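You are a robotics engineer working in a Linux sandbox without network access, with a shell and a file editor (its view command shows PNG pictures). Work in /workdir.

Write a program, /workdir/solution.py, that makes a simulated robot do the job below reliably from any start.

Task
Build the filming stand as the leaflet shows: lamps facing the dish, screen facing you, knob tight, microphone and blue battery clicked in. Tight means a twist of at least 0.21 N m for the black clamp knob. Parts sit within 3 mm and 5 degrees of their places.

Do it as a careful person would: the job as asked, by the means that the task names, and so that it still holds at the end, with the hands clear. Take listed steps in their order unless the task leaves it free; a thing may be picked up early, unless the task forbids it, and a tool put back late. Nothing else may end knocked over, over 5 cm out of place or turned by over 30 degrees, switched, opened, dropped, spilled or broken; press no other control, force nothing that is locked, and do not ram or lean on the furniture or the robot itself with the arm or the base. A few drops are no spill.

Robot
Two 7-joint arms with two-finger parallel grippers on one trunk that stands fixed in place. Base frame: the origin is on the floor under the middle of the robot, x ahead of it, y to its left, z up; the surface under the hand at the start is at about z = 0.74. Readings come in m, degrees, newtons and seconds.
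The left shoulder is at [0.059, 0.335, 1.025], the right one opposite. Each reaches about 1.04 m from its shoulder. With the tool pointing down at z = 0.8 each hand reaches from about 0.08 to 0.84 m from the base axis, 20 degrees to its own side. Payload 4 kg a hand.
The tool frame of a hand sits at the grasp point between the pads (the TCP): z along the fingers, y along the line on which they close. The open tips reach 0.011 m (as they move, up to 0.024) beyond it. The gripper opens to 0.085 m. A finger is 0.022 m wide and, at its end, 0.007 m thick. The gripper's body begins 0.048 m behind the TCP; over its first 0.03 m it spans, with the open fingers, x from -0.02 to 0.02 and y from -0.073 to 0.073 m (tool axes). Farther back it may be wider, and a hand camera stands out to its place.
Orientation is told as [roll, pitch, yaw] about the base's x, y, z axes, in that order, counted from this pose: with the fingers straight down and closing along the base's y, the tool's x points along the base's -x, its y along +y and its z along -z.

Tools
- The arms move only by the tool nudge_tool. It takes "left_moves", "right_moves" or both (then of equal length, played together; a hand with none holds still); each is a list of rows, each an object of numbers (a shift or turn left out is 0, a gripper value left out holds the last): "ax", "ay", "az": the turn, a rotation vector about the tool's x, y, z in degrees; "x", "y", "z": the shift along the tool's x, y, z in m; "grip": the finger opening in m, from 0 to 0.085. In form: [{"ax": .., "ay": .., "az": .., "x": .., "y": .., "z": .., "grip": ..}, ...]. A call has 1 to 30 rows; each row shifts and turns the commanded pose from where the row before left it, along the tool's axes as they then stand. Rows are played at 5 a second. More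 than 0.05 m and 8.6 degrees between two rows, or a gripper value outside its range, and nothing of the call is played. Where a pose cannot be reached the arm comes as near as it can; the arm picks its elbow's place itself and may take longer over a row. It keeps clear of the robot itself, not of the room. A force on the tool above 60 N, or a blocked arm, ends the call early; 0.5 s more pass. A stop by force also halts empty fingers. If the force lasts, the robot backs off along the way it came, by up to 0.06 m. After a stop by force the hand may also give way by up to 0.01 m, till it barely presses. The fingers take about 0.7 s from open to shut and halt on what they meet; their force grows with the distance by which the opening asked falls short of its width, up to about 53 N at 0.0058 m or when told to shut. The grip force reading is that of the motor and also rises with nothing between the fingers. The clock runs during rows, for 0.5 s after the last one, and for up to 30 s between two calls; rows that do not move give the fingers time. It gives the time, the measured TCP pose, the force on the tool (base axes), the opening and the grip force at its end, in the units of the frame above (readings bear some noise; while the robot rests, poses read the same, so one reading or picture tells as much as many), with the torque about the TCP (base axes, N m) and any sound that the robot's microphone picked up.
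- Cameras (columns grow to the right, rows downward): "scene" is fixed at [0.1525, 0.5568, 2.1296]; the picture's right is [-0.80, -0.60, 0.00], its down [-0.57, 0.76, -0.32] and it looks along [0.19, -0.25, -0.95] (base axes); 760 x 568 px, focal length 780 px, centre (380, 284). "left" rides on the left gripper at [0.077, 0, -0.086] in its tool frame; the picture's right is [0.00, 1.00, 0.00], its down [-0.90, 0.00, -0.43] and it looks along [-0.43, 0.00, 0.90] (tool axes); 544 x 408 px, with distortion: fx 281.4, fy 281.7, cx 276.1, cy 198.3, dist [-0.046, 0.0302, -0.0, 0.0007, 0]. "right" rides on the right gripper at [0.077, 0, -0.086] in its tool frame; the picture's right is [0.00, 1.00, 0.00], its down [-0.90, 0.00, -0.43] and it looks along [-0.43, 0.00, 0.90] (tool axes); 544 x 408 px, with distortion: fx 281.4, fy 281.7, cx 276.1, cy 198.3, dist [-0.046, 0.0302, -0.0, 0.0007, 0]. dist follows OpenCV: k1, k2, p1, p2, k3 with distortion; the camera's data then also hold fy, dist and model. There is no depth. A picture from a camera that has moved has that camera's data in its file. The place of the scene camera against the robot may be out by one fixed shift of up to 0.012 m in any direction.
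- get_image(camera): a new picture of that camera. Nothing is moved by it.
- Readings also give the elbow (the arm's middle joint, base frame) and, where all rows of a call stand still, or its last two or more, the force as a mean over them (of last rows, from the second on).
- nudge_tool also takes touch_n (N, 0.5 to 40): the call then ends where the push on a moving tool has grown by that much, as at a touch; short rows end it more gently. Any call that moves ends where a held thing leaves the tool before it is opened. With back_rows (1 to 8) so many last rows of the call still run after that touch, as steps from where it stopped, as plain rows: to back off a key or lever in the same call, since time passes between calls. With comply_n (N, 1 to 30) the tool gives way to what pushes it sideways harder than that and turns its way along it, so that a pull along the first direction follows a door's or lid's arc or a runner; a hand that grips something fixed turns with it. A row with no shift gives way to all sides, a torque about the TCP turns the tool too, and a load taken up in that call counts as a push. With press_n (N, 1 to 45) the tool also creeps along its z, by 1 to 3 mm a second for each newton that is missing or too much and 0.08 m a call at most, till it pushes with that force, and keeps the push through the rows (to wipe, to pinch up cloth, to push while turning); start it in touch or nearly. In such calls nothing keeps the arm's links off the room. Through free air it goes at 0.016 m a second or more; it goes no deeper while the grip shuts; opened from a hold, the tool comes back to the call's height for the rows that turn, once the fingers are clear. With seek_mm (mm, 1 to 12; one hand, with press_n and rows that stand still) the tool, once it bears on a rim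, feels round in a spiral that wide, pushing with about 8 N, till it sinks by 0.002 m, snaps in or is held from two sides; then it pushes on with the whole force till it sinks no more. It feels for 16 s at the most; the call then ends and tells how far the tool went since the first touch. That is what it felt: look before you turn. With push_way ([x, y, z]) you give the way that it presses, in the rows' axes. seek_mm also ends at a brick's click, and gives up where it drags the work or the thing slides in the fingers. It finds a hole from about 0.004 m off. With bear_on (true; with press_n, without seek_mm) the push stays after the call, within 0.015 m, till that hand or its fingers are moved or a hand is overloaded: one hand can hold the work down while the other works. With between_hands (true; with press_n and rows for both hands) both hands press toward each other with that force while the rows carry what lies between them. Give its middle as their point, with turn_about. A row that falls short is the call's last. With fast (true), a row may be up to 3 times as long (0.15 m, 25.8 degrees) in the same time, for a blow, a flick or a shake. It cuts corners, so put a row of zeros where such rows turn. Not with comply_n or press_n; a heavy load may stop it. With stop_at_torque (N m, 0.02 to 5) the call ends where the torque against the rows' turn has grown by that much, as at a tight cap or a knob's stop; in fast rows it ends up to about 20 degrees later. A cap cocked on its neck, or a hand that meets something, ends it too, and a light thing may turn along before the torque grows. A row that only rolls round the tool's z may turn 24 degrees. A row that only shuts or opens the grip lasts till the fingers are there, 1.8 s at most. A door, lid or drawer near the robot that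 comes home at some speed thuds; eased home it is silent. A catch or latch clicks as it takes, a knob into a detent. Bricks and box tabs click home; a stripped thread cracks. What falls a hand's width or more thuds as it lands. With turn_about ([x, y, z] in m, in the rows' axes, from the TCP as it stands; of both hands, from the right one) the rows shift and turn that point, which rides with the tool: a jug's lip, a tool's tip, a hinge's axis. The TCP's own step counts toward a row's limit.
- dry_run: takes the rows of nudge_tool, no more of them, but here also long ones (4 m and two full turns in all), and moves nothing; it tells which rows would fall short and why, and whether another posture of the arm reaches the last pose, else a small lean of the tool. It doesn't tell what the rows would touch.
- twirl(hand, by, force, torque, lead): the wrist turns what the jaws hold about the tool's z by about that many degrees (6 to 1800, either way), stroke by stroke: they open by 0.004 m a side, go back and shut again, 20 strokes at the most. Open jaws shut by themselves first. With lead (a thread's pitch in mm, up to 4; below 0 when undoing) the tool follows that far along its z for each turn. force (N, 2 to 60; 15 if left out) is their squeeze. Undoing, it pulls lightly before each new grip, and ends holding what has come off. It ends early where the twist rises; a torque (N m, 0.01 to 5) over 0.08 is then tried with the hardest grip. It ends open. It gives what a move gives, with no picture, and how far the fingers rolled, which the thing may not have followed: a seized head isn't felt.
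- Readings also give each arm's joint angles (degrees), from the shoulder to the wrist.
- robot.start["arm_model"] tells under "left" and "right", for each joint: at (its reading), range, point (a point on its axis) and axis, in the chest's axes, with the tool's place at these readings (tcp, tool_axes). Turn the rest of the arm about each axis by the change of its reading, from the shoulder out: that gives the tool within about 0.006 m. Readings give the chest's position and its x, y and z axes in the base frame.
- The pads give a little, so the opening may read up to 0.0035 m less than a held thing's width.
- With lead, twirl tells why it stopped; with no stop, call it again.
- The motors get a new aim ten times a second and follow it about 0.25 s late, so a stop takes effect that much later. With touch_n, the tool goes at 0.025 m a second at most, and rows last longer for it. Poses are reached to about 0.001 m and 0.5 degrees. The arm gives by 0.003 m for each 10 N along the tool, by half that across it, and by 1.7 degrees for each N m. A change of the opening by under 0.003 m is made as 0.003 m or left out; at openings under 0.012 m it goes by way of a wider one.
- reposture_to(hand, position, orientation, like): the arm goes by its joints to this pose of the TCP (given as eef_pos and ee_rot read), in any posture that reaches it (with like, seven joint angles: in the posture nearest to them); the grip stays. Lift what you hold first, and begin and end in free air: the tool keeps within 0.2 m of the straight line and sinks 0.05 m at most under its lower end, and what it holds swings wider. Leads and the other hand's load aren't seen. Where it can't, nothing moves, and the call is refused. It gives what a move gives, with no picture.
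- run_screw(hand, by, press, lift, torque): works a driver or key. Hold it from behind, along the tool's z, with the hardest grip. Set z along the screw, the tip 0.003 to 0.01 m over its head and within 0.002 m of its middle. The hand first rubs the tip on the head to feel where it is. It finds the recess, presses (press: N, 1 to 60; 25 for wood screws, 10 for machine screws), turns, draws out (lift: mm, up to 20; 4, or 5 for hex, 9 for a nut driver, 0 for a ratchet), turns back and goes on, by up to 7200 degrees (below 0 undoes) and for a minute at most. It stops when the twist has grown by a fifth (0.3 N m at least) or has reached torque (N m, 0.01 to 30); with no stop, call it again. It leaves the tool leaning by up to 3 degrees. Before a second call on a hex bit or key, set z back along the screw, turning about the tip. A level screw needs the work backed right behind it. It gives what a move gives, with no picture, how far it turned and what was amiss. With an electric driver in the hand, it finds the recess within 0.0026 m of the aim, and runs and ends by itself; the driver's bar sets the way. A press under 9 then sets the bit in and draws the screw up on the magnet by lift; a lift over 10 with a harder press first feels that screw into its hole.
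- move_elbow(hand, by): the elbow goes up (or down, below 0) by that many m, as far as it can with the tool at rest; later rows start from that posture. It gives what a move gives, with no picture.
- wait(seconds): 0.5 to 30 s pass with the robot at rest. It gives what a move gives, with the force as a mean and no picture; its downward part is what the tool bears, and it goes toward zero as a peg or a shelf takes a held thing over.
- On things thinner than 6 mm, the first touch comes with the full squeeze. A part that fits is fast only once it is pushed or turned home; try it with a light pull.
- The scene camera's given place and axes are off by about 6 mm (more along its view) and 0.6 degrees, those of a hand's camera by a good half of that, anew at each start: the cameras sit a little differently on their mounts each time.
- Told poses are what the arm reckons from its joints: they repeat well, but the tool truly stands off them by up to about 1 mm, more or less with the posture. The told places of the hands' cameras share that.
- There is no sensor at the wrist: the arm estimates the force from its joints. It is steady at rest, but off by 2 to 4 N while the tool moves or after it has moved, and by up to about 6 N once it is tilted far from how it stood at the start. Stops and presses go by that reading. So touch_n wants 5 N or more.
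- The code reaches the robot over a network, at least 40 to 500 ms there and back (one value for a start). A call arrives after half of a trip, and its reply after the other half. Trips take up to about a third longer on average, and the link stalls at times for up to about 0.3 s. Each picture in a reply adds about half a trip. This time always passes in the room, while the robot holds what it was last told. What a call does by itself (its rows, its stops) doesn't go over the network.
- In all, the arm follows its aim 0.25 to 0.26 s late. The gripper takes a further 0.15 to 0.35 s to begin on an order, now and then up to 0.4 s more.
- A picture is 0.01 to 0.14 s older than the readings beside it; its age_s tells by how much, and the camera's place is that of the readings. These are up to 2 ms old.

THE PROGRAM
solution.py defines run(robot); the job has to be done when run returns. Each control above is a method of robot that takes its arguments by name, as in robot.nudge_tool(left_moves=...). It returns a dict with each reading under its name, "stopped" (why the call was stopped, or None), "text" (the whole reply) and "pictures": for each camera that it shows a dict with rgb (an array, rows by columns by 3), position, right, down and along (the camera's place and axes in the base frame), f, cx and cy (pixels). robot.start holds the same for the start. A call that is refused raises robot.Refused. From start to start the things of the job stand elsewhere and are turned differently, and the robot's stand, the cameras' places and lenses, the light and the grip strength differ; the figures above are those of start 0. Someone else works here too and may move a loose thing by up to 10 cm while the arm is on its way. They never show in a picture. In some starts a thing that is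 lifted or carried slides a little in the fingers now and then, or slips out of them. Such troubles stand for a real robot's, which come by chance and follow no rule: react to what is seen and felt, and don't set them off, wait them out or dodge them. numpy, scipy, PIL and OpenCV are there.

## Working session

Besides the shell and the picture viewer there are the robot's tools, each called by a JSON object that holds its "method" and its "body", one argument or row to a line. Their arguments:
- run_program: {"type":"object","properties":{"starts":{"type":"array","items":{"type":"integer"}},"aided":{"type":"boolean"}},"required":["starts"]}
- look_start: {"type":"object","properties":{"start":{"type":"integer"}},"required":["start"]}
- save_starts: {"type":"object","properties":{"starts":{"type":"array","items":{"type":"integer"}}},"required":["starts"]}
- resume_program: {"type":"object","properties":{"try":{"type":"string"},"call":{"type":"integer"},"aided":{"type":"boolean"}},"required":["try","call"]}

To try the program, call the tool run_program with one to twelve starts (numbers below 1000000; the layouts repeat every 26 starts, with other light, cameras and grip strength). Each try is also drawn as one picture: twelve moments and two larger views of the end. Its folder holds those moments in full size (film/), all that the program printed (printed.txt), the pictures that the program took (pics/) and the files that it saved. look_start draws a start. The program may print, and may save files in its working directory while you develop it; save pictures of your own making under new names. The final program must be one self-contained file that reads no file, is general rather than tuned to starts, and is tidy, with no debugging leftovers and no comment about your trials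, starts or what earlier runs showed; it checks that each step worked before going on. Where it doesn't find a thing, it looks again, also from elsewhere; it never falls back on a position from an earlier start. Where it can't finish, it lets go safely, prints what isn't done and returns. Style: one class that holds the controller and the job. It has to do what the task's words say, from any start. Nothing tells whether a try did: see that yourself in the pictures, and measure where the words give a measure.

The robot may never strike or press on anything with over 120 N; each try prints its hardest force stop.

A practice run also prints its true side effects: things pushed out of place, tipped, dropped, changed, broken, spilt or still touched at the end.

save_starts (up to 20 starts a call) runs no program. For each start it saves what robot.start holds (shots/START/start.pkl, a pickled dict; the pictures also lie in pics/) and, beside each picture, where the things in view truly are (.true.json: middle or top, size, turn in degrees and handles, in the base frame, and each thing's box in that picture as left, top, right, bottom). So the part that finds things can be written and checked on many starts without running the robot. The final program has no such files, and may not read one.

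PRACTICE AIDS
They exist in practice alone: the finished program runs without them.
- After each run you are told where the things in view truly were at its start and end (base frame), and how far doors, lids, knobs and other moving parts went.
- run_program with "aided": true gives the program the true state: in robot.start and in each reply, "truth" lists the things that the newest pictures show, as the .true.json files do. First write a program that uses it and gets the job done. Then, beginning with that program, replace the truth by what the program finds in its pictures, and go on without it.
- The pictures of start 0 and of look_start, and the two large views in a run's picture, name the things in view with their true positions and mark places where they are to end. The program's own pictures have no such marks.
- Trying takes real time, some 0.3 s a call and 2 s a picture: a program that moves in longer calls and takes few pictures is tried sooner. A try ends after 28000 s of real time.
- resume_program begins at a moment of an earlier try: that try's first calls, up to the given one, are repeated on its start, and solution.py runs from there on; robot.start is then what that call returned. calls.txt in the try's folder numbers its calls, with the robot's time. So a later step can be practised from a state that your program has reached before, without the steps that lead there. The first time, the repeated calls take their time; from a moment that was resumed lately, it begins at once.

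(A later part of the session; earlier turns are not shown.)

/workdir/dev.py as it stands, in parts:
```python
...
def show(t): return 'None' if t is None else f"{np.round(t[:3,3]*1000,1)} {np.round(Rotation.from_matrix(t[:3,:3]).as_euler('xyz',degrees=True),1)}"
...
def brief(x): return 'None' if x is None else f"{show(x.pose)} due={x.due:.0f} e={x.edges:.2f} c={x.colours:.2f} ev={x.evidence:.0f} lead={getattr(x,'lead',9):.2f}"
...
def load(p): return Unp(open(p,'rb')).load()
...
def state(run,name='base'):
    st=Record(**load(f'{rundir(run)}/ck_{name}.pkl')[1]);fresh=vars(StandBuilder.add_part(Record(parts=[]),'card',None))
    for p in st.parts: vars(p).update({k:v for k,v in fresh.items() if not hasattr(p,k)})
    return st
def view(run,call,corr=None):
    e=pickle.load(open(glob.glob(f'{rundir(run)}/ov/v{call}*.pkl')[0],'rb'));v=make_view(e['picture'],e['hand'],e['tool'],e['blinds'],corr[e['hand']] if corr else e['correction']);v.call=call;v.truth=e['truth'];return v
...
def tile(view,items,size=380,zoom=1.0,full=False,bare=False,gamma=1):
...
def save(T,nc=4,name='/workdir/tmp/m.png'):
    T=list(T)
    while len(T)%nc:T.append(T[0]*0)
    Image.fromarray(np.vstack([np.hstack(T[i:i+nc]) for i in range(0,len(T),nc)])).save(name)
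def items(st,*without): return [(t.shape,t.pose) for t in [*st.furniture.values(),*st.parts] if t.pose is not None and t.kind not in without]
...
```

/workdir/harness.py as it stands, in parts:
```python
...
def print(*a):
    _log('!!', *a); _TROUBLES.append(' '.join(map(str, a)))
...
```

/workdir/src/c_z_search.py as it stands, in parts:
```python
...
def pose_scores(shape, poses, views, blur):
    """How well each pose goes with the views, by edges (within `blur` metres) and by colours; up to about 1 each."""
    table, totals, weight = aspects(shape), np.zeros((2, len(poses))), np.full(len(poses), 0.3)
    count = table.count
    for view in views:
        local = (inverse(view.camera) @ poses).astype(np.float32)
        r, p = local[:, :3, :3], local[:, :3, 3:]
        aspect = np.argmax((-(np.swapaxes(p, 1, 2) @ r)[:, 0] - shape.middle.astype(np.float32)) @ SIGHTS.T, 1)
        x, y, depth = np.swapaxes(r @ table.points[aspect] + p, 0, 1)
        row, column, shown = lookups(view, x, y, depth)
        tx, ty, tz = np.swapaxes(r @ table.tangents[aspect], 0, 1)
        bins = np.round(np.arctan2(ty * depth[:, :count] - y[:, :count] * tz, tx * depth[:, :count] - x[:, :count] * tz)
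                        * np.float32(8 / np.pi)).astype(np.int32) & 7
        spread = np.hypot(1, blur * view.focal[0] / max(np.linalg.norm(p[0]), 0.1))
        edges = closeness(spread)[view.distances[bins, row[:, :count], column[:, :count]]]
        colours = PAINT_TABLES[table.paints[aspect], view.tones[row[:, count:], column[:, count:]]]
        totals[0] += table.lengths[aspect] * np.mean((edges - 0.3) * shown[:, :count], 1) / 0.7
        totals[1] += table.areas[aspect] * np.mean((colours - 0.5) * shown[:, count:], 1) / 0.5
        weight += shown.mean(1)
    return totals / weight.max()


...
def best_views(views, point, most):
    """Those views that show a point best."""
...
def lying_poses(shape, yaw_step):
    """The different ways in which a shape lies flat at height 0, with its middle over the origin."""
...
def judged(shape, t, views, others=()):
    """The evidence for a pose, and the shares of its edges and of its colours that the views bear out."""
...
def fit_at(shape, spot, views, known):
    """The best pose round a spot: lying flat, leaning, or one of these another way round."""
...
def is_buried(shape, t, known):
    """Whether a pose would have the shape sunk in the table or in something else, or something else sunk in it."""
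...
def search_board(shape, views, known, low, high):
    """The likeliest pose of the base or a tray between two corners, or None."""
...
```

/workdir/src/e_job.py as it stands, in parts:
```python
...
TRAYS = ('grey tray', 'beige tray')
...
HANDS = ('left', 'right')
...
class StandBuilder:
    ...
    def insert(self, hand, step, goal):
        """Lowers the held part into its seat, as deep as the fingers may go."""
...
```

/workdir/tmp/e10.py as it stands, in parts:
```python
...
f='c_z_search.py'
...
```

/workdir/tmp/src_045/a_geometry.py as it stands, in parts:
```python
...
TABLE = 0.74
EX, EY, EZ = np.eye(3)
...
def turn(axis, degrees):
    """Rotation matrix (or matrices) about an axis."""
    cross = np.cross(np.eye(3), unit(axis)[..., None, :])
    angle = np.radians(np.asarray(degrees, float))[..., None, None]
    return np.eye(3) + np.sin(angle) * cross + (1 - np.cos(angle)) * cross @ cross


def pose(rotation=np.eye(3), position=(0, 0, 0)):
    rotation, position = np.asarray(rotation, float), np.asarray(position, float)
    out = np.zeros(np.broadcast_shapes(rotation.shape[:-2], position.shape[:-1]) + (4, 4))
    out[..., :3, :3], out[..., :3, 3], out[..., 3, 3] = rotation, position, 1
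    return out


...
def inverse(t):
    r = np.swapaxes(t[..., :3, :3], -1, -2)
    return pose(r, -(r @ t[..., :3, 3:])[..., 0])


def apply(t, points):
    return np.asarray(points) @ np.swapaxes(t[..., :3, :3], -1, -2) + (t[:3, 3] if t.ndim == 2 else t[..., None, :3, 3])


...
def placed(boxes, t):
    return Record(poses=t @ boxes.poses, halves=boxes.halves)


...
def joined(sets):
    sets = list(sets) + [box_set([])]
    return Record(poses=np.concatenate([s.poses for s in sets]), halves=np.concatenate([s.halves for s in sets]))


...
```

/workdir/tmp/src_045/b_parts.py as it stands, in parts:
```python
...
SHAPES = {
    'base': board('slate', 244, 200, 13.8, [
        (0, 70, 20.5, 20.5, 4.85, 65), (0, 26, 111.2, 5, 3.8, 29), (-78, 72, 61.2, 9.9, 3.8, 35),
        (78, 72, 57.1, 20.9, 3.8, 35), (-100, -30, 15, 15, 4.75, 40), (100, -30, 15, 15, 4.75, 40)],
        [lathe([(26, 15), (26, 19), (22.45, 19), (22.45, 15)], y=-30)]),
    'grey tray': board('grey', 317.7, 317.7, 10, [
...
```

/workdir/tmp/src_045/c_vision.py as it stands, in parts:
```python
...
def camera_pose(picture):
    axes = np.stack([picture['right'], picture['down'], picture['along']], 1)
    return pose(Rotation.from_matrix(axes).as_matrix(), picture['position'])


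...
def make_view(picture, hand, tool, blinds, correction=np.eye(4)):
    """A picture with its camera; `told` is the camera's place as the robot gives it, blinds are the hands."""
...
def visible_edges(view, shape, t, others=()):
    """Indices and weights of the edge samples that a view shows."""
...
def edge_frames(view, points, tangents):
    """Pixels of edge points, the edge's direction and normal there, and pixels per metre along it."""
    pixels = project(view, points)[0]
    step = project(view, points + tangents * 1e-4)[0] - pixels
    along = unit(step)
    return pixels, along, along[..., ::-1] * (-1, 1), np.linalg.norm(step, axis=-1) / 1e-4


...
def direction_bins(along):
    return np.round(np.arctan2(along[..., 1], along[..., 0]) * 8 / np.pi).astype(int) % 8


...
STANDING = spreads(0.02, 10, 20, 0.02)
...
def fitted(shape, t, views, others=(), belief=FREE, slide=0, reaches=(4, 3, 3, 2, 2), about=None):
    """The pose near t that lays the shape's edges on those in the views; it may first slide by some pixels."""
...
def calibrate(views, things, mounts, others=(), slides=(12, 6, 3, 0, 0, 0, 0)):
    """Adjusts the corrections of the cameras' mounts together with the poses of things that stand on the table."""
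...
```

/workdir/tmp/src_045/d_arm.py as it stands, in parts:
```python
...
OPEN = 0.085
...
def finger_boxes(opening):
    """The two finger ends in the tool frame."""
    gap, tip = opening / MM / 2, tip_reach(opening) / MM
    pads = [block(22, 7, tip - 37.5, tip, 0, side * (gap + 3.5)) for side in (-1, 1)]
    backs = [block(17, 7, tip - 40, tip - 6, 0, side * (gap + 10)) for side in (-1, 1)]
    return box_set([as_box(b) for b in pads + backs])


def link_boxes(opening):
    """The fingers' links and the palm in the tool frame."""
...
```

View /workdir/tmp/m.png

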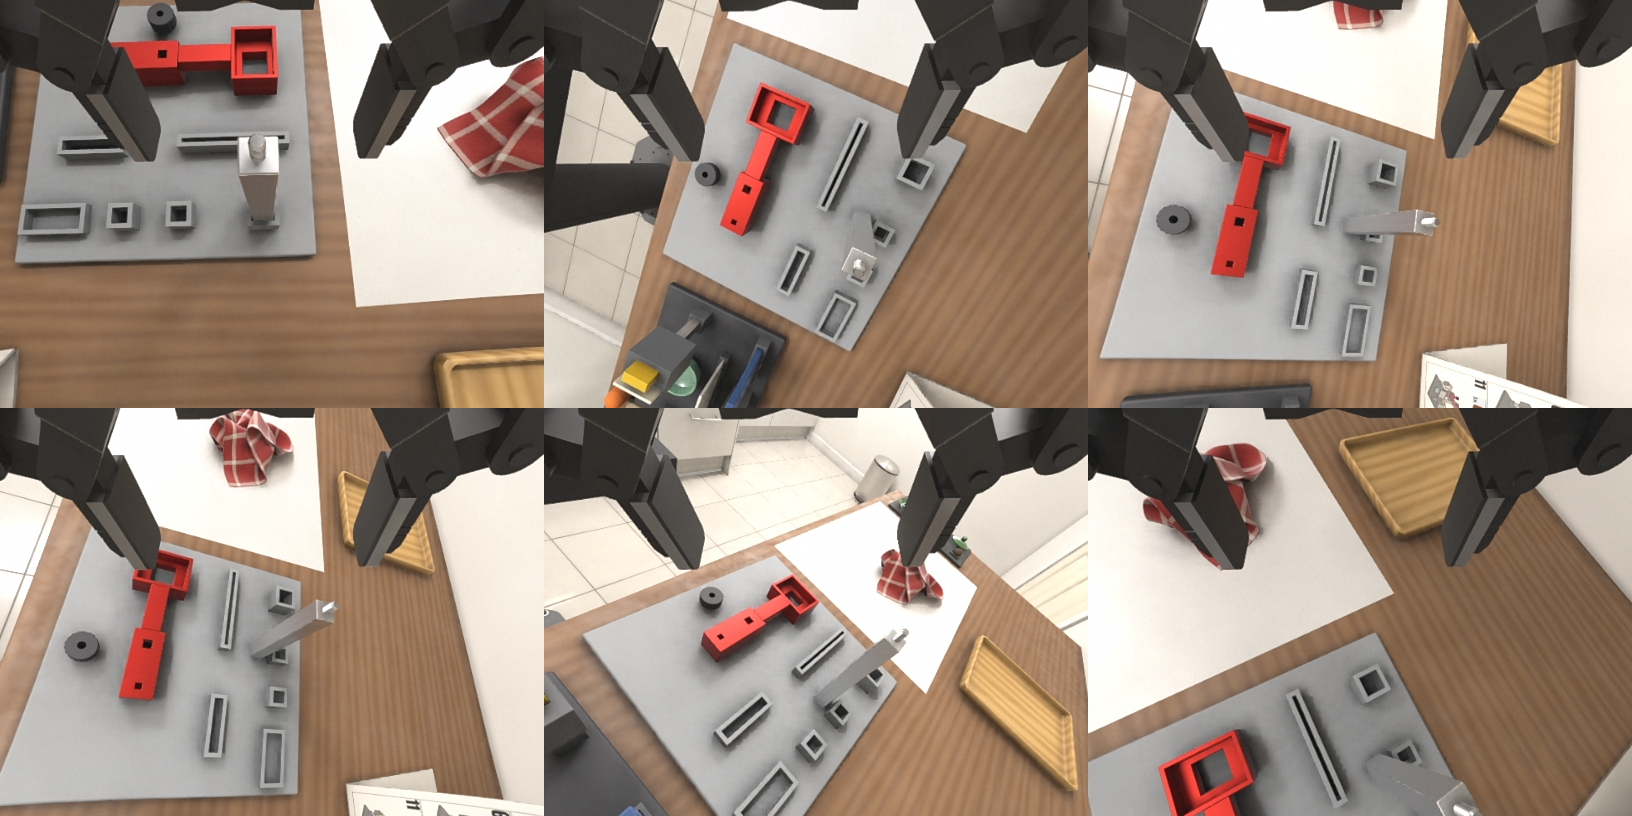

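```bash
cd /workdir && grep -n "MOUNT\|SIGHT\b" src/*.py | head; cat > tmp/rec.py <<'E'
import sys; sys.path.insert(0,'/workdir')
from dev import *
def pics(run,lo,hi):
    F=sorted(glob.glob(f'/workdir/runs/{run}/pics/*.json'),key=lambda f:int(os.path.basename(f).split('_')[0]))
    return [f for f in F if lo<=int(os.path.basename(f).split('_')[0])<=hi and 'scene' not in f and 'true' not in f]
MNT=pose(Rotation.from_matrix(np.array([[0,1,0],[-0.9,0,-0.43],[-0.43,0,0.9]]).T).as_matrix(),(0.077,0,-0.086))
def pview(f,corr=None):
    d=json.load(open(f));d['rgb']=np.array(Image.open(f[:-5]+'.png').convert('RGB'))
    hand='left' if 'left' in os.path.basename(f) else 'right'
    tool=camera_pose(d)@inverse(MNT)
    blinds=placed(joined([finger_boxes(OPEN),link_boxes(OPEN)]),tool)
    v=make_view(d,hand,tool,blinds,np.eye(4) if corr is None else corr[hand]);v.call=os.path.basename(f)[:-5];return v
E
cat > tmp/r179.py <<'E'
from rec import *
run='046_start179'
F=pics(run,0,90);print([os.path.basename(f) for f in F])
V=[pview(f) for f in F]
st=state('045_start205','base')
for k,v in st.furniture.items(): print(k,show(v.pose))
fur={}
for name in ('beige tray','grey tray','base'):
    t=search_board(SHAPES[name],V[:6],[(x.shape,x.pose) for x in fur.values()],(0.3,-0.7),(0.95,0.8));fur[name]=Record(kind=name,shape=SHAPES[name],pose=t);print(name,show(t))
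corr={h:np.eye(4) for h in HANDS}
calibrate(V[:28],[fur[n] for n in ('base',*TRAYS)],corr)
for k,v in fur.items(): print(k,show(v.pose))
pickle.dump(({k:v.pose for k,v in fur.items()},corr),open('tmp/r179.pkl','wb'))
st=state('045_start205','column')
for k,v in st.furniture.items(): print(k,show(v.pose))
for p in st.parts: print(p.kind,show(p.pose))
E
python tmp/r179.py
```

```text
src/d_arm.py:9:MOUNT = pose(np.stack([EY, turn(EY, -25.5) @ -EX, turn(EY, -25.5) @ EZ], 1), (0.077, 0, -0.086))
src/d_arm.py:46:                 as_box(block(36, 10, -128, -102, 54)), (MOUNT @ at(z=-14), np.array([14, 14, 14]) * MM)])
src/d_arm.py:220:SIGHT = turn(EY, -12) @ EZ
src/d_arm.py:227:    return pose(STANCES, target - STANCES @ (distance * SIGHT + MOUNT[:3, 3]))
src/d_grasp.py:102:    eyes, blocked = apply(tools, MOUNT[None, :3, 3])[:, 0] + 0.02 * EZ, np.zeros(len(tools), bool)
src/e_job.py:316:        ways = tools[:, :3, :3] @ SIGHT
src/e_job.py:969:            cost = boxes_hide(placed(screens, tool), apply(tool, MOUNT[:3, 3]), mouth).mean() + 6 * (shift + lift)
['000_left.json', '000_right.json', '002_left.json', '004_right.json', '007_left.json', '009_right.json', '013_left.json', '015_left.json', '018_left.json', '020_left.json', '022_left.json', '025_left.json', '027_left.json', '029_left.json', '032_left.json', '035_left.json', '038_left.json', '043_right.json', '045_right.json', '048_right.json', '050_right.json', '052_right.json', '055_right.json', '057_right.json', '059_right.json', '062_right.json', '065_right.json', '068_right.json', '071_right.json', '073_right.json', '077_right.json', '090_left.json']
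beige tray [ 634.2 -322.6  740. ] [ -0.   -0.1 -90.3]
grey tray [625.2 287.5 740. ] [  0.    0.1 -92. ]
base [667.7 -19.7 740.1] [ -0.   -0.  -89.9]
leaflet [880.1 -79.6 741. ] [-30.    0.  -86.1]
beige tray [ 633.9 -318.4  740. ] [  0.    0.  -89.9]
grey tray [622.2 288.6 740. ] [  0.    0.  -92.1]
base [666.  -15.9 740. ] [  0.    0.  -89.9]
beige tray [ 633.8 -323.6  740. ] [ -0.   -0.1 -90.3]
grey tray [625.3 286.6 740. ] [  0.    0.1 -92.1]
base [667.5 -20.8 740.1] [ -0.   -0.1 -90. ]
beige tray [ 634.2 -322.6  740. ] [ -0.   -0.1 -90.3]
grey tray [625.2 287.5 740. ] [  0.    0.1 -92. ]
base [590.2 -23.4 740. ] [  0.   -0.  -89.4]
leaflet [880.1 -79.6 741. ] [-30.    0.  -86.1]
card [616.1 -23.2 755. ] [  0.2   0.1 -89.4]
monitor [661.3  55.5 755. ] [ -0.   -0.4 -88.8]
column [744.2 388.6 750.2] [  0.    0.1 -92. ]
stalk [ 561.3 -123.7  755. ] [ -0.3   0.4 -89.4]
stalk [559.1  76.9 754.9] [  0.2  -0.3 -89.3]
diffuser [ 561.5 -109.2  828.9] [  0.5  -0.6 179.7]
diffuser [560.2  61.5 828.6] [ 2.7 -1.2  0.6]
boom [566.7 322.3 750. ] [ -0.    0.  177.9]
dish [560.4 -23.7 755. ] [ -0.1  -0.2 -89.4]
windshield [ 460.9 -150.3  740. ] [ 0.  -0.  -2.1]
yellow battery [559.8  77.7 852.9] [-1.3 -0.7  0.4]
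yellow battery [ 561.4 -127.2  852.7] [  1.8  -0.2 179.8]
blue battery [ 585.6 -271.1  755. ] [90.   0.  98.2]
head [560.2  74.4 824.7] [ 2.8 -1.   0.5]
head [ 561.3 -121.8  824.6] [  0.8  -0.  179.9]
camera [ 842.4 -309.9  760. ] [90.  0. 90.]
microphone [ 512.3 -445.   759. ] [ 90.  -75.  -74.2]
knob [500.4 281.9 750. ] [-0.  -0.   3.2]
power bank [ 663.  -100.5  755. ] [  0.   -0.2 -88.9]
```

```bash
cd /workdir && cat > tmp/r179b.py <<'E'
from rec import *
run='046_start179'
fp,corr=pickle.load(open('tmp/r179.pkl','rb'))
st=state('045_start205','column')
for k in TRAYS: st.furniture[k].pose=fp[k]
known=items(st,'column')
V=[pview(f,corr) for f in pics(run,476,483)]
sh=SHAPES['column']
print(sh.radius,sh.middle)
t=pose(turn(EZ,-91),(0.711,0.308,0.75))
for k in range(2):
    t=fitted(sh,t,V,known,STANDING,4);print(brief(judged(sh,t,V,known)),is_buried(sh,t,known))
print(pose_scores(sh,t[None],V,0.001).T,pose_scores(sh,t[None],V,0.009).T)
save([tile(v,[(sh,t)]) for v in V])
mid=np.array([0.66,0.31])
low=[mid[0]-0.2,mid[1]-0.2,TABLE+0.007];high=[mid[0]+0.2,mid[1]+0.2,TABLE+0.097]
for spots,most in ((colour_spots,6),(swept_spots,12)):
    t0=time.time()
    for spot in itertools.islice(spots(sh,V,known,low,high),most):
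        near=best_views(V,spot,8)
        f=fit_at(sh,spot,near,known) if len(near)>1 else None
        print(spots.__name__,spot*1000,brief(f),f and is_buried(sh,f.pose,known),round(time.time()-t0,1))
E
python tmp/r179b.py
```

```text
0.09406912352095134 [0.   0.   0.09]
[710.6 307.7 750. ] [  0.    0.  -90.9] due=1365 e=0.54 c=0.99 ev=404 lead=9.00 False
[710.6 307.7 750. ] [  0.    0.  -90.8] due=1365 e=0.54 c=0.99 ev=401 lead=9.00 False
[[0.32 0.61]] [[0.55 0.61]]
colour_spots [616. 386. 769.] [661.5 248.3 749.1] [-88.7 -61.   -3. ] due=1145 e=0.48 c=0.92 ev=248 lead=0.06 True 2.1
colour_spots [688. 362. 758.] [660.5 241.6 754.9] [-86.2 -83.6  -5.6] due=905 e=0.45 c=0.90 ev=174 lead=0.15 True 4.8
colour_spots [580. 278. 747.] [660.5 193.3 753.3] [-65.2 -83.9 -25.5] due=1046 e=0.41 c=0.90 ev=161 lead=0.04 True 6.4
colour_spots [856. 506. 747.] [690.3 489.8 749.1] [-101.8  -89.1  -78.2] due=1297 e=0.26 c=0.87 ev=18 lead=1.00 False 8.1
colour_spots [544. 110. 802.] [663.3 100.8 774.6] [-89.9 -76.   90.2] due=1315 e=0.40 c=0.85 ev=145 lead=0.13 False 9.8
colour_spots [784. 482. 824.] [669.5 489.4 750. ] [-149.6  -90.   -30.3] due=1349 e=0.29 c=0.97 ev=61 lead=0.33 False 11.3
swept_spots [729.04 213.48 765.  ] [766.3 315.2 779.4] [-92.5  74.5 176. ] due=1797 e=0.34 c=0.76 ev=104 lead=1.00 False 2.7
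swept_spots [666.95 379.04 765.  ] [662.1 243.5 746.2] [-87.3 -60.9  -4. ] due=1078 e=0.50 c=0.92 ev=252 lead=0.11 True 4.4
swept_spots [770.43 316.95 765.  ] [764.1 158.6 760. ] [-77.2 -90.  -14.6] due=1606 e=0.28 c=0.92 ev=47 lead=1.00 False 5.8
swept_spots [542.78 461.82 755.  ] [657.9 419.7 773.5] [-150.9  -87.6  148. ] due=1000 e=0.38 c=0.95 ev=114 lead=0.23 False 7.1
swept_spots [749.73 461.82 755.  ] [831.7 485.8 749.9] [-89.5  60.3  90.5] due=848 e=0.30 c=1.00 ev=47 lead=0.10 False 8.5
swept_spots [604.87 316.95 765.  ] [665.7 418.9 790.5] [101.3 -46.1  -8.1] due=1810 e=0.30 c=0.94 ev=79 lead=1.00 False 10.7
swept_spots [460.   316.95 755.  ] [417.8 263.6 750. ] [-84.3 -90.   -5.8] due=879 e=0.62 c=1.00 ev=337 lead=0.01 False 12.0
swept_spots [749.73 130.7  765.  ] [745.8 134.9 811.6] [167.7 -76.2  92.4] due=1443 e=0.31 c=0.50 ev=38 lead=1.00 False 13.0
swept_spots [646.26 461.82 755.  ] [552.1 489.4 750. ] [ -58.4  -90.  -121.6] due=1412 e=0.30 c=1.00 ev=78 lead=0.16 False 14.4
swept_spots [460.   420.43 755.  ] [453.  271.3 752.2] [-14.8 -85.8 -78.3] due=990 e=0.36 c=0.85 ev=100 lead=0.22 False 15.3
swept_spots [460.   234.17 755.  ] [456.8 327.9 756.8] [ 80.1 -85.7   8. ] due=1714 e=0.34 c=0.66 ev=93 lead=0.14 False 16.6
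swept_spots [646.26 130.7  765.  ] [659.6 337.5 771.4] [121.5 -84.4 -32.2] due=1392 e=0.35 c=0.89 ev=135 lead=1.00 False 17.7
```

View /workdir/tmp/m.png

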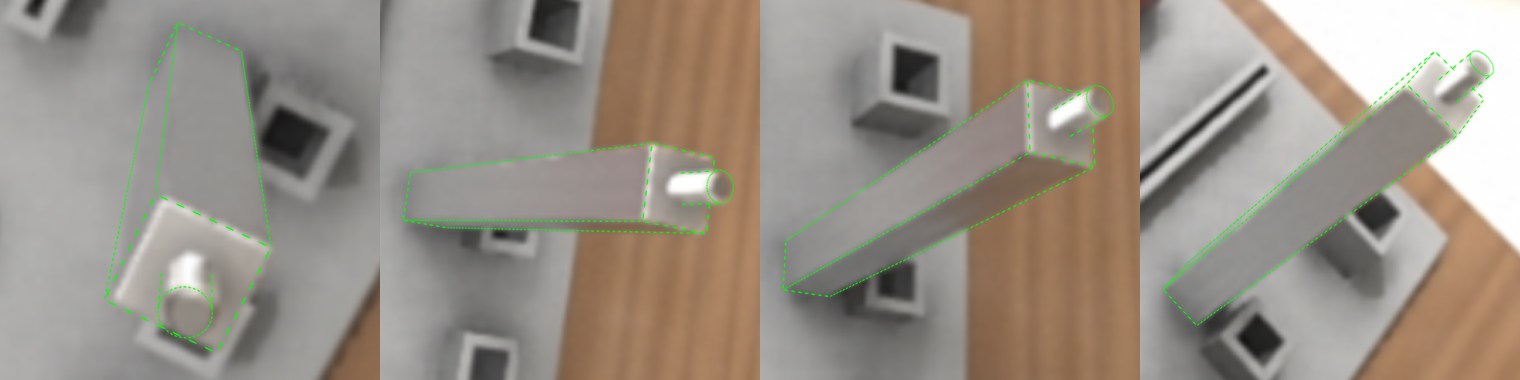

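```bash
cd /workdir && grep -H "slipped\|nowhere" runs/*/printed.txt | sed 's/runs.//; s/.printed.txt//' | awk '!s[$0]++' | cut -c1-130; cat harness.py; cat build.py
```

```text
016_start55:left lamp: the head is nowhere to be seen
016_start56:boom: the boom slipped out of the left hand
016_start73:microphone: the microphone is nowhere to be seen
017_start80:left lamp: the head slipped out of the right hand
017_start90:column: the column slipped out of the left hand
020_start82:windshield: the windshield slipped out of the right hand
020_start82:windshield: the windshield is nowhere to be seen
023_start107:power bank: the power bank is nowhere to be seen
023_start109:right lamp battery: the yellow battery slipped out of the right hand
023_start126:windshield: the windshield slipped out of the right hand
023_start126:windshield: the windshield slipped out of the left hand
039_start159:right lamp: the head slipped out of the right hand
039_start159:right lamp: the head is nowhere to be seen
039_start163:right diffuser: the diffuser slipped out of the right hand
044_start156:windshield: the windshield slipped out of the right hand
044_start162:blue battery: the blue battery slipped out of the right hand
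044_start178:left lamp: the head slipped out of the left hand
044_start178:column: the column slipped out of the left hand
045_start187:boom: the boom slipped out of the left hand
045_start196:left lamp: the head slipped out of the left hand
046_start179:column: the column slipped out of the left hand
046_start179:column: the column is nowhere to be seen
046_start184:blue battery: the blue battery slipped out of the left hand


# ===== development harness (never part of the final file) =====
import os, pickle, time, traceback, io, json, warnings
warnings.filterwarnings('ignore')
np.set_printoptions(precision=2, suppress=True, linewidth=200)
_LOG = open('log.txt', 'w', buffering=1); _DEPTH = [0]; _B = [None]; _T0 = time.time(); _print = print; _TROUBLES = []
os.makedirs('ov', exist_ok=True)
def _log(*a): _print(' ' * _DEPTH[0] + ' '.join(str(x) for x in a), file=_LOG)
def print(*a):
    _log('!!', *a); _TROUBLES.append(' '.join(map(str, a)))
def _show(t): return 'None' if t is None else f"{np.round(t[:3,3]*1000,1)}{np.round(Rotation.from_matrix(t[:3,:3]).as_euler('xyz',degrees=True),1)}"
def _diff(a, b):
    d = inverse(a) @ b; return f"{np.round(d[:3,3]*1000,1)}{np.round(np.degrees(rotation_vector(d[:3,:3])),1)}"
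def _kind(shape): return next((k for k, v in SHAPES.items() if v is shape), '?')
class _Pickler(pickle.Pickler):
    def persistent_id(self, o): return _kind(o) if isinstance(o, Record) and hasattr(o, 'skin_paints') else None
class _Unpickler(pickle.Unpickler):
    def persistent_load(self, k): return SHAPES[k]
class _Logged:
    def __init__(s, robot, n): s.r, s.start, s.Refused, s.n, s.truth, s.clock = robot, robot.start, robot.Refused, n, None, 0
    def __getattr__(s, name):
        def call(**k):
            s.n += 1
            try: R = getattr(s.r, name)(**k)
            except s.r.Refused as e:
                _log(f'#{s.n} {name} REFUSED', e); raise
            if name == 'get_image':
                s.truth = R.get('truth'); return R
            h = k.get('hand') or ('left' if 'left_moves' in k else 'right'); rows = k.get(h + '_moves', [])
            opts = {a: (np.round(b, 2).tolist() if isinstance(b, list) else b) for a, b in k.items() if not a.endswith('_moves') and a != 'hand' and b is not False}
            extra = '|'.join(l for l in R['text'].split('\n') if not l.startswith(('left_', 'right_', 'chest', 'clock', 'stopped', 'stops so', 'left joints', 'right joints')))
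            s.clock = R['clock']
            _log(f"#{s.n} t={R['clock']:.0f} {name[:5]} {h[0]} n={len(rows)} {opts or ''} p={np.round(np.array(R[h+'_eef_pos'])*1000,1)} r={np.round(R[h+'_ee_rot'])} F={np.array(R[h+'_wrist_force'])} w={R[h+'_width']*1000:.1f} g={R[h+'_grasp_force']:.0f} q={np.round(R[h+'_joint angles']).astype(int)}",
                 ('STOP ' + R['stopped'][:150]) if R['stopped'] else '', extra[:200])
            return R
        return call
def _brief(x):
    if isinstance(x, Record):
        if hasattr(x, 'name'): return x.name
        if hasattr(x, 'kind'): return x.kind + '@' + _show(x.pose)
        if hasattr(x, 'second'): return f'plan(cost={x.cost:.1f} {x.hand} {_brief(x.grasp)} second={_brief(x.second)})'
        if hasattr(x, 'shut') and x.pose.ndim == 2: return f'grasp({_show(x.pose)} w={x.width*1000:.0f} c={x.cost:.1f})'
        if hasattr(x, 'evidence'): return f"found({_show(x.pose)} due={x.due:.0f} e={x.edges:.2f} c={x.colours:.2f} lead={getattr(x,'lead',9):.2f})"
        return '.'
    if isinstance(x, np.ndarray): return _show(x) if x.shape == (4, 4) else str(x.round(3)) if x.size < 8 else f'[{len(x)}]'
    if isinstance(x, (list, tuple)): return '(' + ' '.join(map(_brief, x)) + ')' if len(x) < 4 else f'[{len(x)}]'
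    return f'{x:.4f}' if isinstance(x, float) else str(x)[:30]
def _traced(name):
    f = getattr(StandBuilder, name)
    def g(self, *a, **k):
        _log(f'> {name}', *map(_brief, a)); _DEPTH[0] += 1; t = time.process_time()
        try: out = f(self, *a, **k)
        finally: _DEPTH[0] -= 1
        if out is not None or time.process_time() - t > 3: _log(f'< {name} cpu={time.process_time()-t:.1f}', _brief(out))
        return out
    setattr(StandBuilder, name, g)
for _n in ('find_everything find_furniture find_parts find_in look_closer find_again find_base_again plan_transfer plan_passing reach_round carry_base look_across find_placed check_stand pass_over put_down set_aside '
           'free_hand place_base plan_base insert line_up press_in tighten push_home see_seated unwind inspect').split():
    if hasattr(StandBuilder, _n): _traced(_n)
def _tile(view, shape, t, others, size=300):
    px = project(view, apply(t, shape.corners))[0].clip(0, view.size); c = (px.min(0) + px.max(0)) / 2
    r = min(max((px.max(0) - px.min(0)).max() / 2 * 1.3, 40), 272); z = size / (2 * r); off = c - r
    img = cv2.warpAffine(view.image, np.array([[z, 0, (-off[0] + 0.5) * z - 0.5], [0, z, (-off[1] + 0.5) * z - 0.5]]), (size, size), flags=cv2.INTER_CUBIC).clip(0, 255).astype(np.uint8)
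    idx, w = visible_edges(view, shape, t, others); P = apply(t, shape.points[idx]); T = shape.tangents[idx] @ t[:3, :3].T * shape.lengths[idx][:, None] * 0.2
    for p, q in zip(*[(project(view, P + s * T)[0] - off + 0.5) * z - 0.5 for s in (-1, 1)]): cv2.line(img, tuple((p * 16).astype(int)), tuple((q * 16).astype(int)), (0, 255, 0), 1, cv2.LINE_AA, 4)
    return np.ascontiguousarray(img[::-1, ::-1])
_COUNT = [0]
def _note(tag, shape, t0, found, views, known, **more):
    _COUNT[0] += 1; n = _B[0].robot.n; name = f'ov/{n:04d}_{_COUNT[0]:03d}_{tag}_{_kind(shape).replace(" ","")}'
    _log(f'~ {name[3:]} d={_diff(t0, found.pose)} due={found.due:.0f} e={found.edges:.2f} c={found.colours:.2f}')
    img = np.hstack([_tile(v, shape, found.pose, known) for v in views[:3]]); cv2.putText(img, name[3:], (2, 12), 0, 0.42, (255, 255, 0)); cv2.imwrite(name + '.jpg', img[..., ::-1], [1, 92])
    with open(name + '.pkl', 'wb') as f: _Pickler(f).dump(dict(shape=shape, t=t0, pose=found.pose, views=[v.call for v in views], known=known, **more))
_refitted = refitted
def refitted(shape, t, views, known, *a, **k):
    found = _refitted(shape, t, views, known, *a, **k)
    import sys; _note(sys._getframe(1).f_code.co_name, shape, t, found, views, known, args=a, kw=k); return found
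_seated_fit = StandBuilder.seated_fit
def _seated_fit2(self, part, step, views):
    found = _seated_fit(self, part, step, views)
    if views: _note('seated', part.shape, self.seat_of(step), found, views, self.known(part))
    return found
StandBuilder.seated_fit = _seated_fit2
_view_of = StandBuilder.view_of
def _view_of2(self, hand, picture):
    v = _view_of(self, hand, picture); v.call = f'{self.robot.n:04d}_{hand}'
    with open(f'ov/v{v.call}.pkl', 'wb') as f: pickle.dump(dict(picture=picture, hand=hand, tool=v.tool, blinds=v.blinds, correction=self.corrections[hand], truth=self.robot.truth), f)
    return v
StandBuilder.view_of = _view_of2
_persist = StandBuilder.persist
def _persist2(self, name, *a, **k):
    state = {k: v for k, v in vars(self).items() if k != 'robot'}; state['readings'] = {k: v for k, v in self.readings.items() if k != 'pictures'}
    with open(f'ck_{name.replace(" ", "_")}.pkl', 'wb') as f: _Pickler(f).dump((self.robot.n, state))
    _log(f'===== {name} after call {self.robot.n} t={self.robot.clock:.0f} real={time.time()-_T0:.0f}')
    if name == _STOP: raise KeyboardInterrupt
    out = _persist(self, name, *a, **k)
    return out
StandBuilder.persist = _persist2
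def run(robot):
    logged = _Logged(robot, 0)
    if _RESUME: logged.start = pickle.load(open('/workdir/shots/0/start.pkl', 'rb'))
    b = _B[0] = StandBuilder(logged)
    if _RESUME:
        b.robot.n, state = _Unpickler(open(_RESUME, 'rb')).load(); vars(b).update(state); StandBuilder.find_everything = lambda self: None; StandBuilder.place_base = (lambda self: None) if 'ck_base' not in _RESUME else StandBuilder.place_base
        fresh = vars(b.add_part('card', None)); b.parts.pop()
        for p in b.parts: vars(p).update({k: v for k, v in fresh.items() if not hasattr(p, k)})
    try: b.run()
    except KeyboardInterrupt: pass
    except Exception: _log(traceback.format_exc()); _TROUBLES.append(traceback.format_exc()[-600:])
    with open('ck_end.pkl', 'wb') as f: _Pickler(f).dump((b.robot.n, {k: v for k, v in vars(b).items() if k not in ('robot', 'readings')}))
    _print('\n'.join(t[:600 if 'Traceback' in t or 'File' in t else 110] for t in _TROUBLES[:5] + _TROUBLES[5:][-2:]))
    _print(f'troubles={len(_TROUBLES)} calls={b.robot.n} t={b.robot.clock:.0f} real={time.time()-_T0:.0f} cpu={time.process_time():.0f}')
"""python build.py [final] [resume=ck.pkl] [stop=name]"""
import glob,sys,re
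text=''.join(open(f).read() for f in sorted(glob.glob('/workdir/src/*.py')))
o=dict(a.split('=') for a in sys.argv[1:] if '=' in a)
if 'final' not in sys.argv:
    r=o.get('resume'); r=r and '/workdir/'+r
    text+=f"\n\n_RESUME={r!r}\n_STOP={o.get('stop')!r}\n"+open('/workdir/harness.py').read()
    if r:
        name=r.split('ck_')[-1][:-4].replace('_',' ')
        print([l for l in open(r.rsplit('/',1)[0]+'/log.txt') if l.startswith('===== '+name+' after')])
open('/workdir/solution.py','w').write(text);compile(text,'solution.py','exec');print(len(text.split('\n')),'lines')
```

```bash
cd /workdir && cp -r src tmp/src_046 && grep -n "find_again column\|find_in column\|slipped" -A1 runs/044_start178/log.txt runs/017_start90/log.txt | cut -c1-220 | head -30; grep -h "find_in \(stalk\|column\)" -A1 runs/04[345]*/log.txt | cut -c1-200 | head; python - <<'E'
import sys; sys.path.insert(0,'/workdir')
from dev import *
print(state('045_start205','column').edge)
for k,s in SHAPES.items(): print(k,round(s.radius*1000),len(lying_poses(s,20)),np.ptp(s.corners,axis=0)*1000)
E
grep -n "PAINTS = " -A32 src/a_geometry.py
```

```text
runs/044_start178/log.txt:377:!! left lamp: the head slipped out of the left hand
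runs/044_start178/log.txt-378-> free_hand left
--
runs/044_start178/log.txt:663:!! column: the column slipped out of the left hand
runs/044_start178/log.txt-664-> free_hand left
--
runs/044_start178/log.txt:668:> find_again column@[558.  200.8 897.2][ -0.1   0.  -91.1]
runs/044_start178/log.txt-669- #407 t=823 nudge l n=2  p=[ 408.9  610.4 1070.7] r=[ 0. -0. 90.] F=[ 0.5 -0.2 -1.6] w=85.2 g=0 q=[-44  19  -8  79   3  82 126]  
--
runs/044_start178/log.txt:676: > find_in column@[558.  200.8 897.2][ -0.1   0.  -91.1] [4] [0.36 0.  ] [0.76 0.4 ]
runs/044_start178/log.txt-677- < find_in cpu=1.4 found([597.9 267.4 770.4][-114.2  -84.4 -161.4] due=1404 e=0.72 c=0.97 lead=0.18)
--
runs/017_start90/log.txt:552:!! column: the column slipped out of the left hand
runs/017_start90/log.txt-553-> free_hand left
--
runs/017_start90/log.txt:556:> find_again column@[608.6 290.4 872.1][-0.3 -0.1 90.7]
runs/017_start90/log.txt-557- #347 t=640 nudge l n=2  p=[ 608.   289.2 1099.2] r=[-0.  0. 91.] F=[-1.2  1.   0.1] w=84.8 g=0 q=[ 20  36  38  50 -21  99  98]  
--
runs/017_start90/log.txt:562: > find_in column@[608.6 290.4 872.1][-0.3 -0.1 90.7] [4] [0.41 0.09] [0.81 0.49]
runs/017_start90/log.txt-563- < find_in cpu=3.5 found([635.8 317.  760.7][ 41.8  76.4 172.7] due=1632 e=0.76 c=0.96 lead=0.06)
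 > find_in column@[558.  200.8 897.2][ -0.1   0.  -91.1] [4] [0.36 0.  ] [0.76 0.4 ]
 < find_in cpu=1.4 found([597.9 267.4 770.4][-114.2  -84.4 -161.4] due=1404 e=0.72 c=0.97 lead=0.18)
0.4320000000000002
base 161 108 [244. 200.  65.]
grey tray 225 108 [317.7 317.7  35. ]
beige tray 225 108 [317.7 317.7  25. ]
leaflet 258 108 [421.   4. 297.]
card 68 27 [110.   4.  80.]
dish 36 38 [66.25 66.25 26.  ]
monitor 65 108 [ 60.   9. 115.]
power bank 52 27 [56. 20. 85.]
stalk 46 27 [14. 14. 90.]
head 42 108 [56. 36. 50.]
diffuser 39 27 [48.  4. 62.]
yellow battery 26 27 [30. 12. 40.]
column 94 54 [ 20.  20. 186.]
boom 100 108 [ 66.  185.3  32. ]
knob 18 38 [30.72 30.72 20.  ]
microphone 30 38 [18.07 18.07 60.  ]
camera 42 54 [56.  40.  47.3]
windshield 24 38 [32.12 32.12 36.5 ]
blue battery 21 27 [24. 10. 34.]
111:PAINTS = {  # ranges of hue, saturation and value
112-    'black': (ANY_HUE, (0, 0.16), (0, 76)), 'charcoal': (ANY_HUE, (0, 0.12), (0, 98)),
113-    'slate': (ANY_HUE, (0, 0.08), (50, 112)),
114-    'graphite': (ANY_HUE, (0, 0.11), (62, 135)), 'grey': (ANY_HUE, (0, 0.07), (118, 195)),
115-    'steel': (ANY_HUE, (0, 0.26), (70, 256)), 'white': (ANY_HUE, (0, 0.18), (152, 256)),
116-    'beige': ((31, 46), (0.17, 0.3), (150, 240)), 'cream': ((32, 56), (0.14, 0.5), (110, 256)),
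117-    'red': ((-10, 8), (0.5, 1), (50, 256)), 'orange': ((13, 26), (0.6, 1), (90, 256)),
118-    'yellow': ((43, 58), (0.5, 1), (110, 256)), 'lime': ((70, 100), (0.3, 1), (90, 256)),
119-    'green': ((85, 160), (0.13, 0.55), (60, 230)), 'blue': ((205, 230), (0.38, 1), (85, 256)),
120-    'wood': ((20, 34), (0.3, 0.55), (70, 220)), 'navy': ((198, 240), (0.12, 0.8), (40, 180)),
121-}
122-
123-
124-def paint_table(hues, saturations, values):
125-    """For every tone, how well it goes with a paint (0 to 1)."""
126-    def inside(x, ends, soft):
127-        return np.exp(-0.5 * (np.maximum(np.abs(x - np.mean(ends)) - np.ptp(ends) / 2, 0) / soft) ** 2)
128-
129-    hue, saturation, value = (np.indices((64, 32, 32)).reshape(3, -1) + 0.5) * [[360 / 64], [1 / 32], [8]]
130-    hue = np.mean(hues) + wrapped(hue - np.mean(hues))
131-    leeway = np.where(value > values[1], 0.15, 0.09) * value + 2
132-    return inside(hue, hues, 4) * inside(saturation, saturations, 0.035) * inside(value, values, leeway)
133-
134-
135-PAINT_TABLES = np.array([paint_table(*ranges) for ranges in PAINTS.values()], np.float32)
136-
137-
138-def block(width, depth, bottom, top, x=0, y=0):
139-    return np.array([[x - width / 2, y - depth / 2, bottom], [x + width / 2, y + depth / 2, top]], float)
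140-
141-
142-def filled_cells(blocks, pockets):
143-    """Cuts space at every face and tells which cells are solid."""
```

```bash
cd /workdir && cat tmp/ed.py; cat > tmp/r179c.py <<'E'
from rec import *
run='046_start179'
fp,corr=pickle.load(open('tmp/r179.pkl','rb'))
st=state('045_start205','column')
for k in TRAYS: st.furniture[k].pose=fp[k]
known=items(st,'column')
sh=SHAPES['column']
def unexplained(view, known):
    covered = np.zeros(view.distances.shape, np.uint8)
    for shape, t in known:
        index = visible_edges(view, shape, t)[0]
        pixels, along = edge_frames(view, apply(t, shape.points[index]), shape.tangents[index] @ t[:3, :3].T)[:2]
        column, row = pixels.round().astype(int).T
        covered[(direction_bins(along) + [[-1], [0], [1]]) % 8, row, column] = 1
    left = [(here > 0) | cv2.dilate(cover, np.ones((7, 7), np.uint8)) for here, cover in zip(view.distances, covered)]
    distances = np.stack([cv2.distanceTransform(mask, cv2.DIST_L2, 5) for mask in left])
    return Record(**{**vars(view), 'distances': np.minimum(8 * distances, 255).astype(np.uint8)})
for lo,hi,low,high in ((476,483,[0.46,0.11],[0.86,0.51]),(494,545,[0.432,-0.68],[0.96,0.62])):
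  V=[pview(f,corr) for f in pics(run,lo,hi)];t0=time.time()
  V=[unexplained(v,known) for v in V];print(len(V),time.time()-t0)
  if lo==476: save([np.repeat((v.distances.min(0)>0)[::-1,::-1,None]*np.uint8(255),3,2) for v in V],2)
  t=pose(turn(EZ,-91),(0.7106,0.3077,0.75))
  print([pose_scores(sh,t[None],best_views(V,t[:3,3],6),b).T for b in (0.001,0.004,0.009)])
  low=[*low,TABLE+0.007];high=[*high,TABLE+0.097]
  for spots,most in ((colour_spots,6),(swept_spots,8)):
    t0=time.time()
    for spot in itertools.islice(spots(sh,V,known,low,high),most):
        near=best_views(V,spot,8)
        f=fit_at(sh,spot,near,known) if len(near)>1 else None
        print(spots.__name__,spot*1000,brief(f),f and is_buried(sh,f.pose,known),round(time.time()-t0,1))
E
python tmp/r179c.py
```

```text
import re
def sub(f,a,b,n=1):
    p='/workdir/src/'+f if '/' not in f else f; s=open(p).read()
    assert s.count(a)>=1,('missing',a[:80])
    assert n==0 or s.count(a)==n,('count',s.count(a),a[:80])
    open(p,'w').write(s.replace(a,b))
def redef(f,name,text):
    """replace a function/method by name (text includes its def line)"""
    p='/workdir/src/'+f; s=open(p).read()
    m=re.search(r'^( *)(@[^\n]*\n *)?def '+name+r'\(',s,re.M); assert m,name
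    ind=len(m.group(1)); rest=s[m.end():]
    e=re.search(r'\n+(?= {0,%d}[^ \n)])'%ind,rest)
    end=m.end()+(e.start() if e else len(rest.rstrip('\n')))
    if not text: 
        open(p,'w').write(s[:m.start()].rstrip('\n')+s[end:]); return
    open(p,'w').write(s[:m.start()]+text.strip('\n')+s[end:])
4 0.11598324775695801
[array([[0.25, 0.61]]), array([[0.42, 0.61]]), array([[0.52, 0.61]])]
colour_spots [616. 386. 769.] [596.7 235.1 738.3] [ 94.  -39.6 173.4] due=179 e=0.53 c=0.93 ev=57 lead=0.45 True 1.5
colour_spots [688. 362. 758.] [686.4 259.8 762.4] [-105.1  -87.9   13.4] due=1204 e=0.19 c=0.99 ev=-68 lead=1.00 False 2.8
colour_spots [580. 278. 747.] [690.6 394.  760.6] [154.5 -89.4 -66. ] due=1161 e=0.17 c=1.00 ev=-87 lead=1.00 False 4.2
colour_spots [856. 506. 747.] [802.4 673.6 817.8] [-115.5   42.5  176.7] due=905 e=0.29 c=0.22 ev=8 lead=1.00 False 6.1
colour_spots [544. 110. 802.] [659.6 106.5 801.2] [-120.8  -67.1  125. ] due=1236 e=0.32 c=0.93 ev=86 lead=0.43 False 7.4
colour_spots [784. 482. 824.] [669.5 489.4 750. ] [-145.8  -90.   -34.2] due=1349 e=0.29 c=0.97 ev=61 lead=0.23 False 9.2
swept_spots [708.34 316.95 765.  ] [710.6 307.7 750. ] [ 0.  -0.  -0.8] due=1365 e=0.54 c=0.99 ev=401 lead=0.12 False 2.4
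swept_spots [770.43 213.48 765.  ] [734.5 299.7 711.3] [ 59.8 -81.7  27.5] due=21 e=0.16 c=0.07 ev=0 lead=1.00 True 3.3
swept_spots [604.87 316.95 765.  ] [611.  388.2 759.5] [-87.  -85.9 174.6] due=1207 e=0.15 c=0.98 ev=-116 lead=1.00 False 5.3
swept_spots [542.78 461.82 755.  ] [716.9 487.4 750. ] [-89.6  72.6  90.4] due=844 e=0.31 c=1.00 ev=56 lead=0.18 False 6.6
swept_spots [749.73 482.51 755.  ] [836.6 486.1 749.3] [ 89.4 -59.4 -89.3] due=804 e=0.31 c=0.99 ev=51 lead=0.28 False 7.8
swept_spots [666.95 482.51 755.  ] [725.3 489.3 750. ] [ 44. -90. -44.] due=1407 e=0.29 c=1.00 ev=69 lead=0.41 False 10.8
swept_spots [687.65 399.73 765.  ] [687.8 287.5 760. ] [ 92.7 -90.  175.9] due=1185 e=0.21 c=0.91 ev=-37 lead=1.00 False 12.7
swept_spots [460.   482.51 755.  ] None None 12.7
22 1.2885785102844238
[array([[0.27, 0.73]]), array([[0.51, 0.73]]), array([[0.65, 0.73]])]
colour_spots [804. 616. 780.] [831.1 475.  749.8] [  84.4  -56.8 -173.9] due=663 e=0.33 c=0.98 ev=58 lead=0.61 False 2.1
colour_spots [960. 160. 791.] [1052.   127.4  749.8] [-88.2  68.6  95.1] due=65 e=0.55 c=0.93 ev=28 lead=0.07 True 3.0
colour_spots [ 960. -320.  835.] [ 987.4 -274.8  883.3] [ 158.3  -20.9 -128.4] due=967 e=0.51 c=0.95 ev=252 lead=0.20 True 4.6
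colour_spots [624. 112. 747.] [494.5  84.4 744.2] [-93.4 -85.3 -86.2] due=1144 e=0.61 c=0.99 ev=425 lead=0.09 True 7.7
colour_spots [588. 292. 758.] [606.4 394.3 757.6] [-63.1 -85.2 153. ] due=2171 e=0.18 c=0.95 ev=-132 lead=1.00 False 10.6
colour_spots [564. 460. 769.] [661.2 487.7 750.7] [ 88.7 -83.  -88.7] due=1994 e=0.30 c=1.00 ev=113 lead=0.15 False 12.1
swept_spots [452.7    2.94 755.  ] [425.5  92.6 758.1] [ 93.3 -70.1  -3.8] due=3650 e=0.34 c=0.84 ev=281 lead=0.10 False 5.3
swept_spots [ 432.   -141.92  755.  ] [418.5 -58.1 750. ] [101.4 -90.  -11.3] due=3483 e=0.35 c=0.94 ev=337 lead=0.02 False 8.1
swept_spots [ 432.   -307.49  755.  ] [ 422.4 -218.   754.6] [ 93.6 -74.3  -3.8] due=2247 e=0.34 c=0.89 ev=197 lead=0.13 False 12.3
swept_spots [659.65 -38.45 768.8 ] [ 592.4 -118.1  730.4] [ -7.1 -72.7 -79.2] due=1685 e=0.10 c=0.78 ev=-194 lead=1.00 True 14.1
swept_spots [ 432.   -410.96  755.  ] [ 424.9 -202.7  761.3] [-100.5   74.4  168.8] due=1737 e=0.38 c=0.84 ev=194 lead=0.19 False 15.5
swept_spots [452.7  127.11 755.  ] [418.4  49.8 750. ] [-44.6 -90.  -45.4] due=3617 e=0.33 c=0.93 ev=269 lead=0.02 False 18.4
swept_spots [432.   292.67 755.  ] [421.2 392.5 752.7] [-91.9  77.4 177.8] due=2440 e=0.38 c=0.93 ev=303 lead=0.18 False 20.5
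swept_spots [432.   499.63 755.  ] [418.4 623.6 749.1] [ 87.2 -86.5   2.8] due=1078 e=0.39 c=1.00 ev=156 lead=0.03 False 21.6
```

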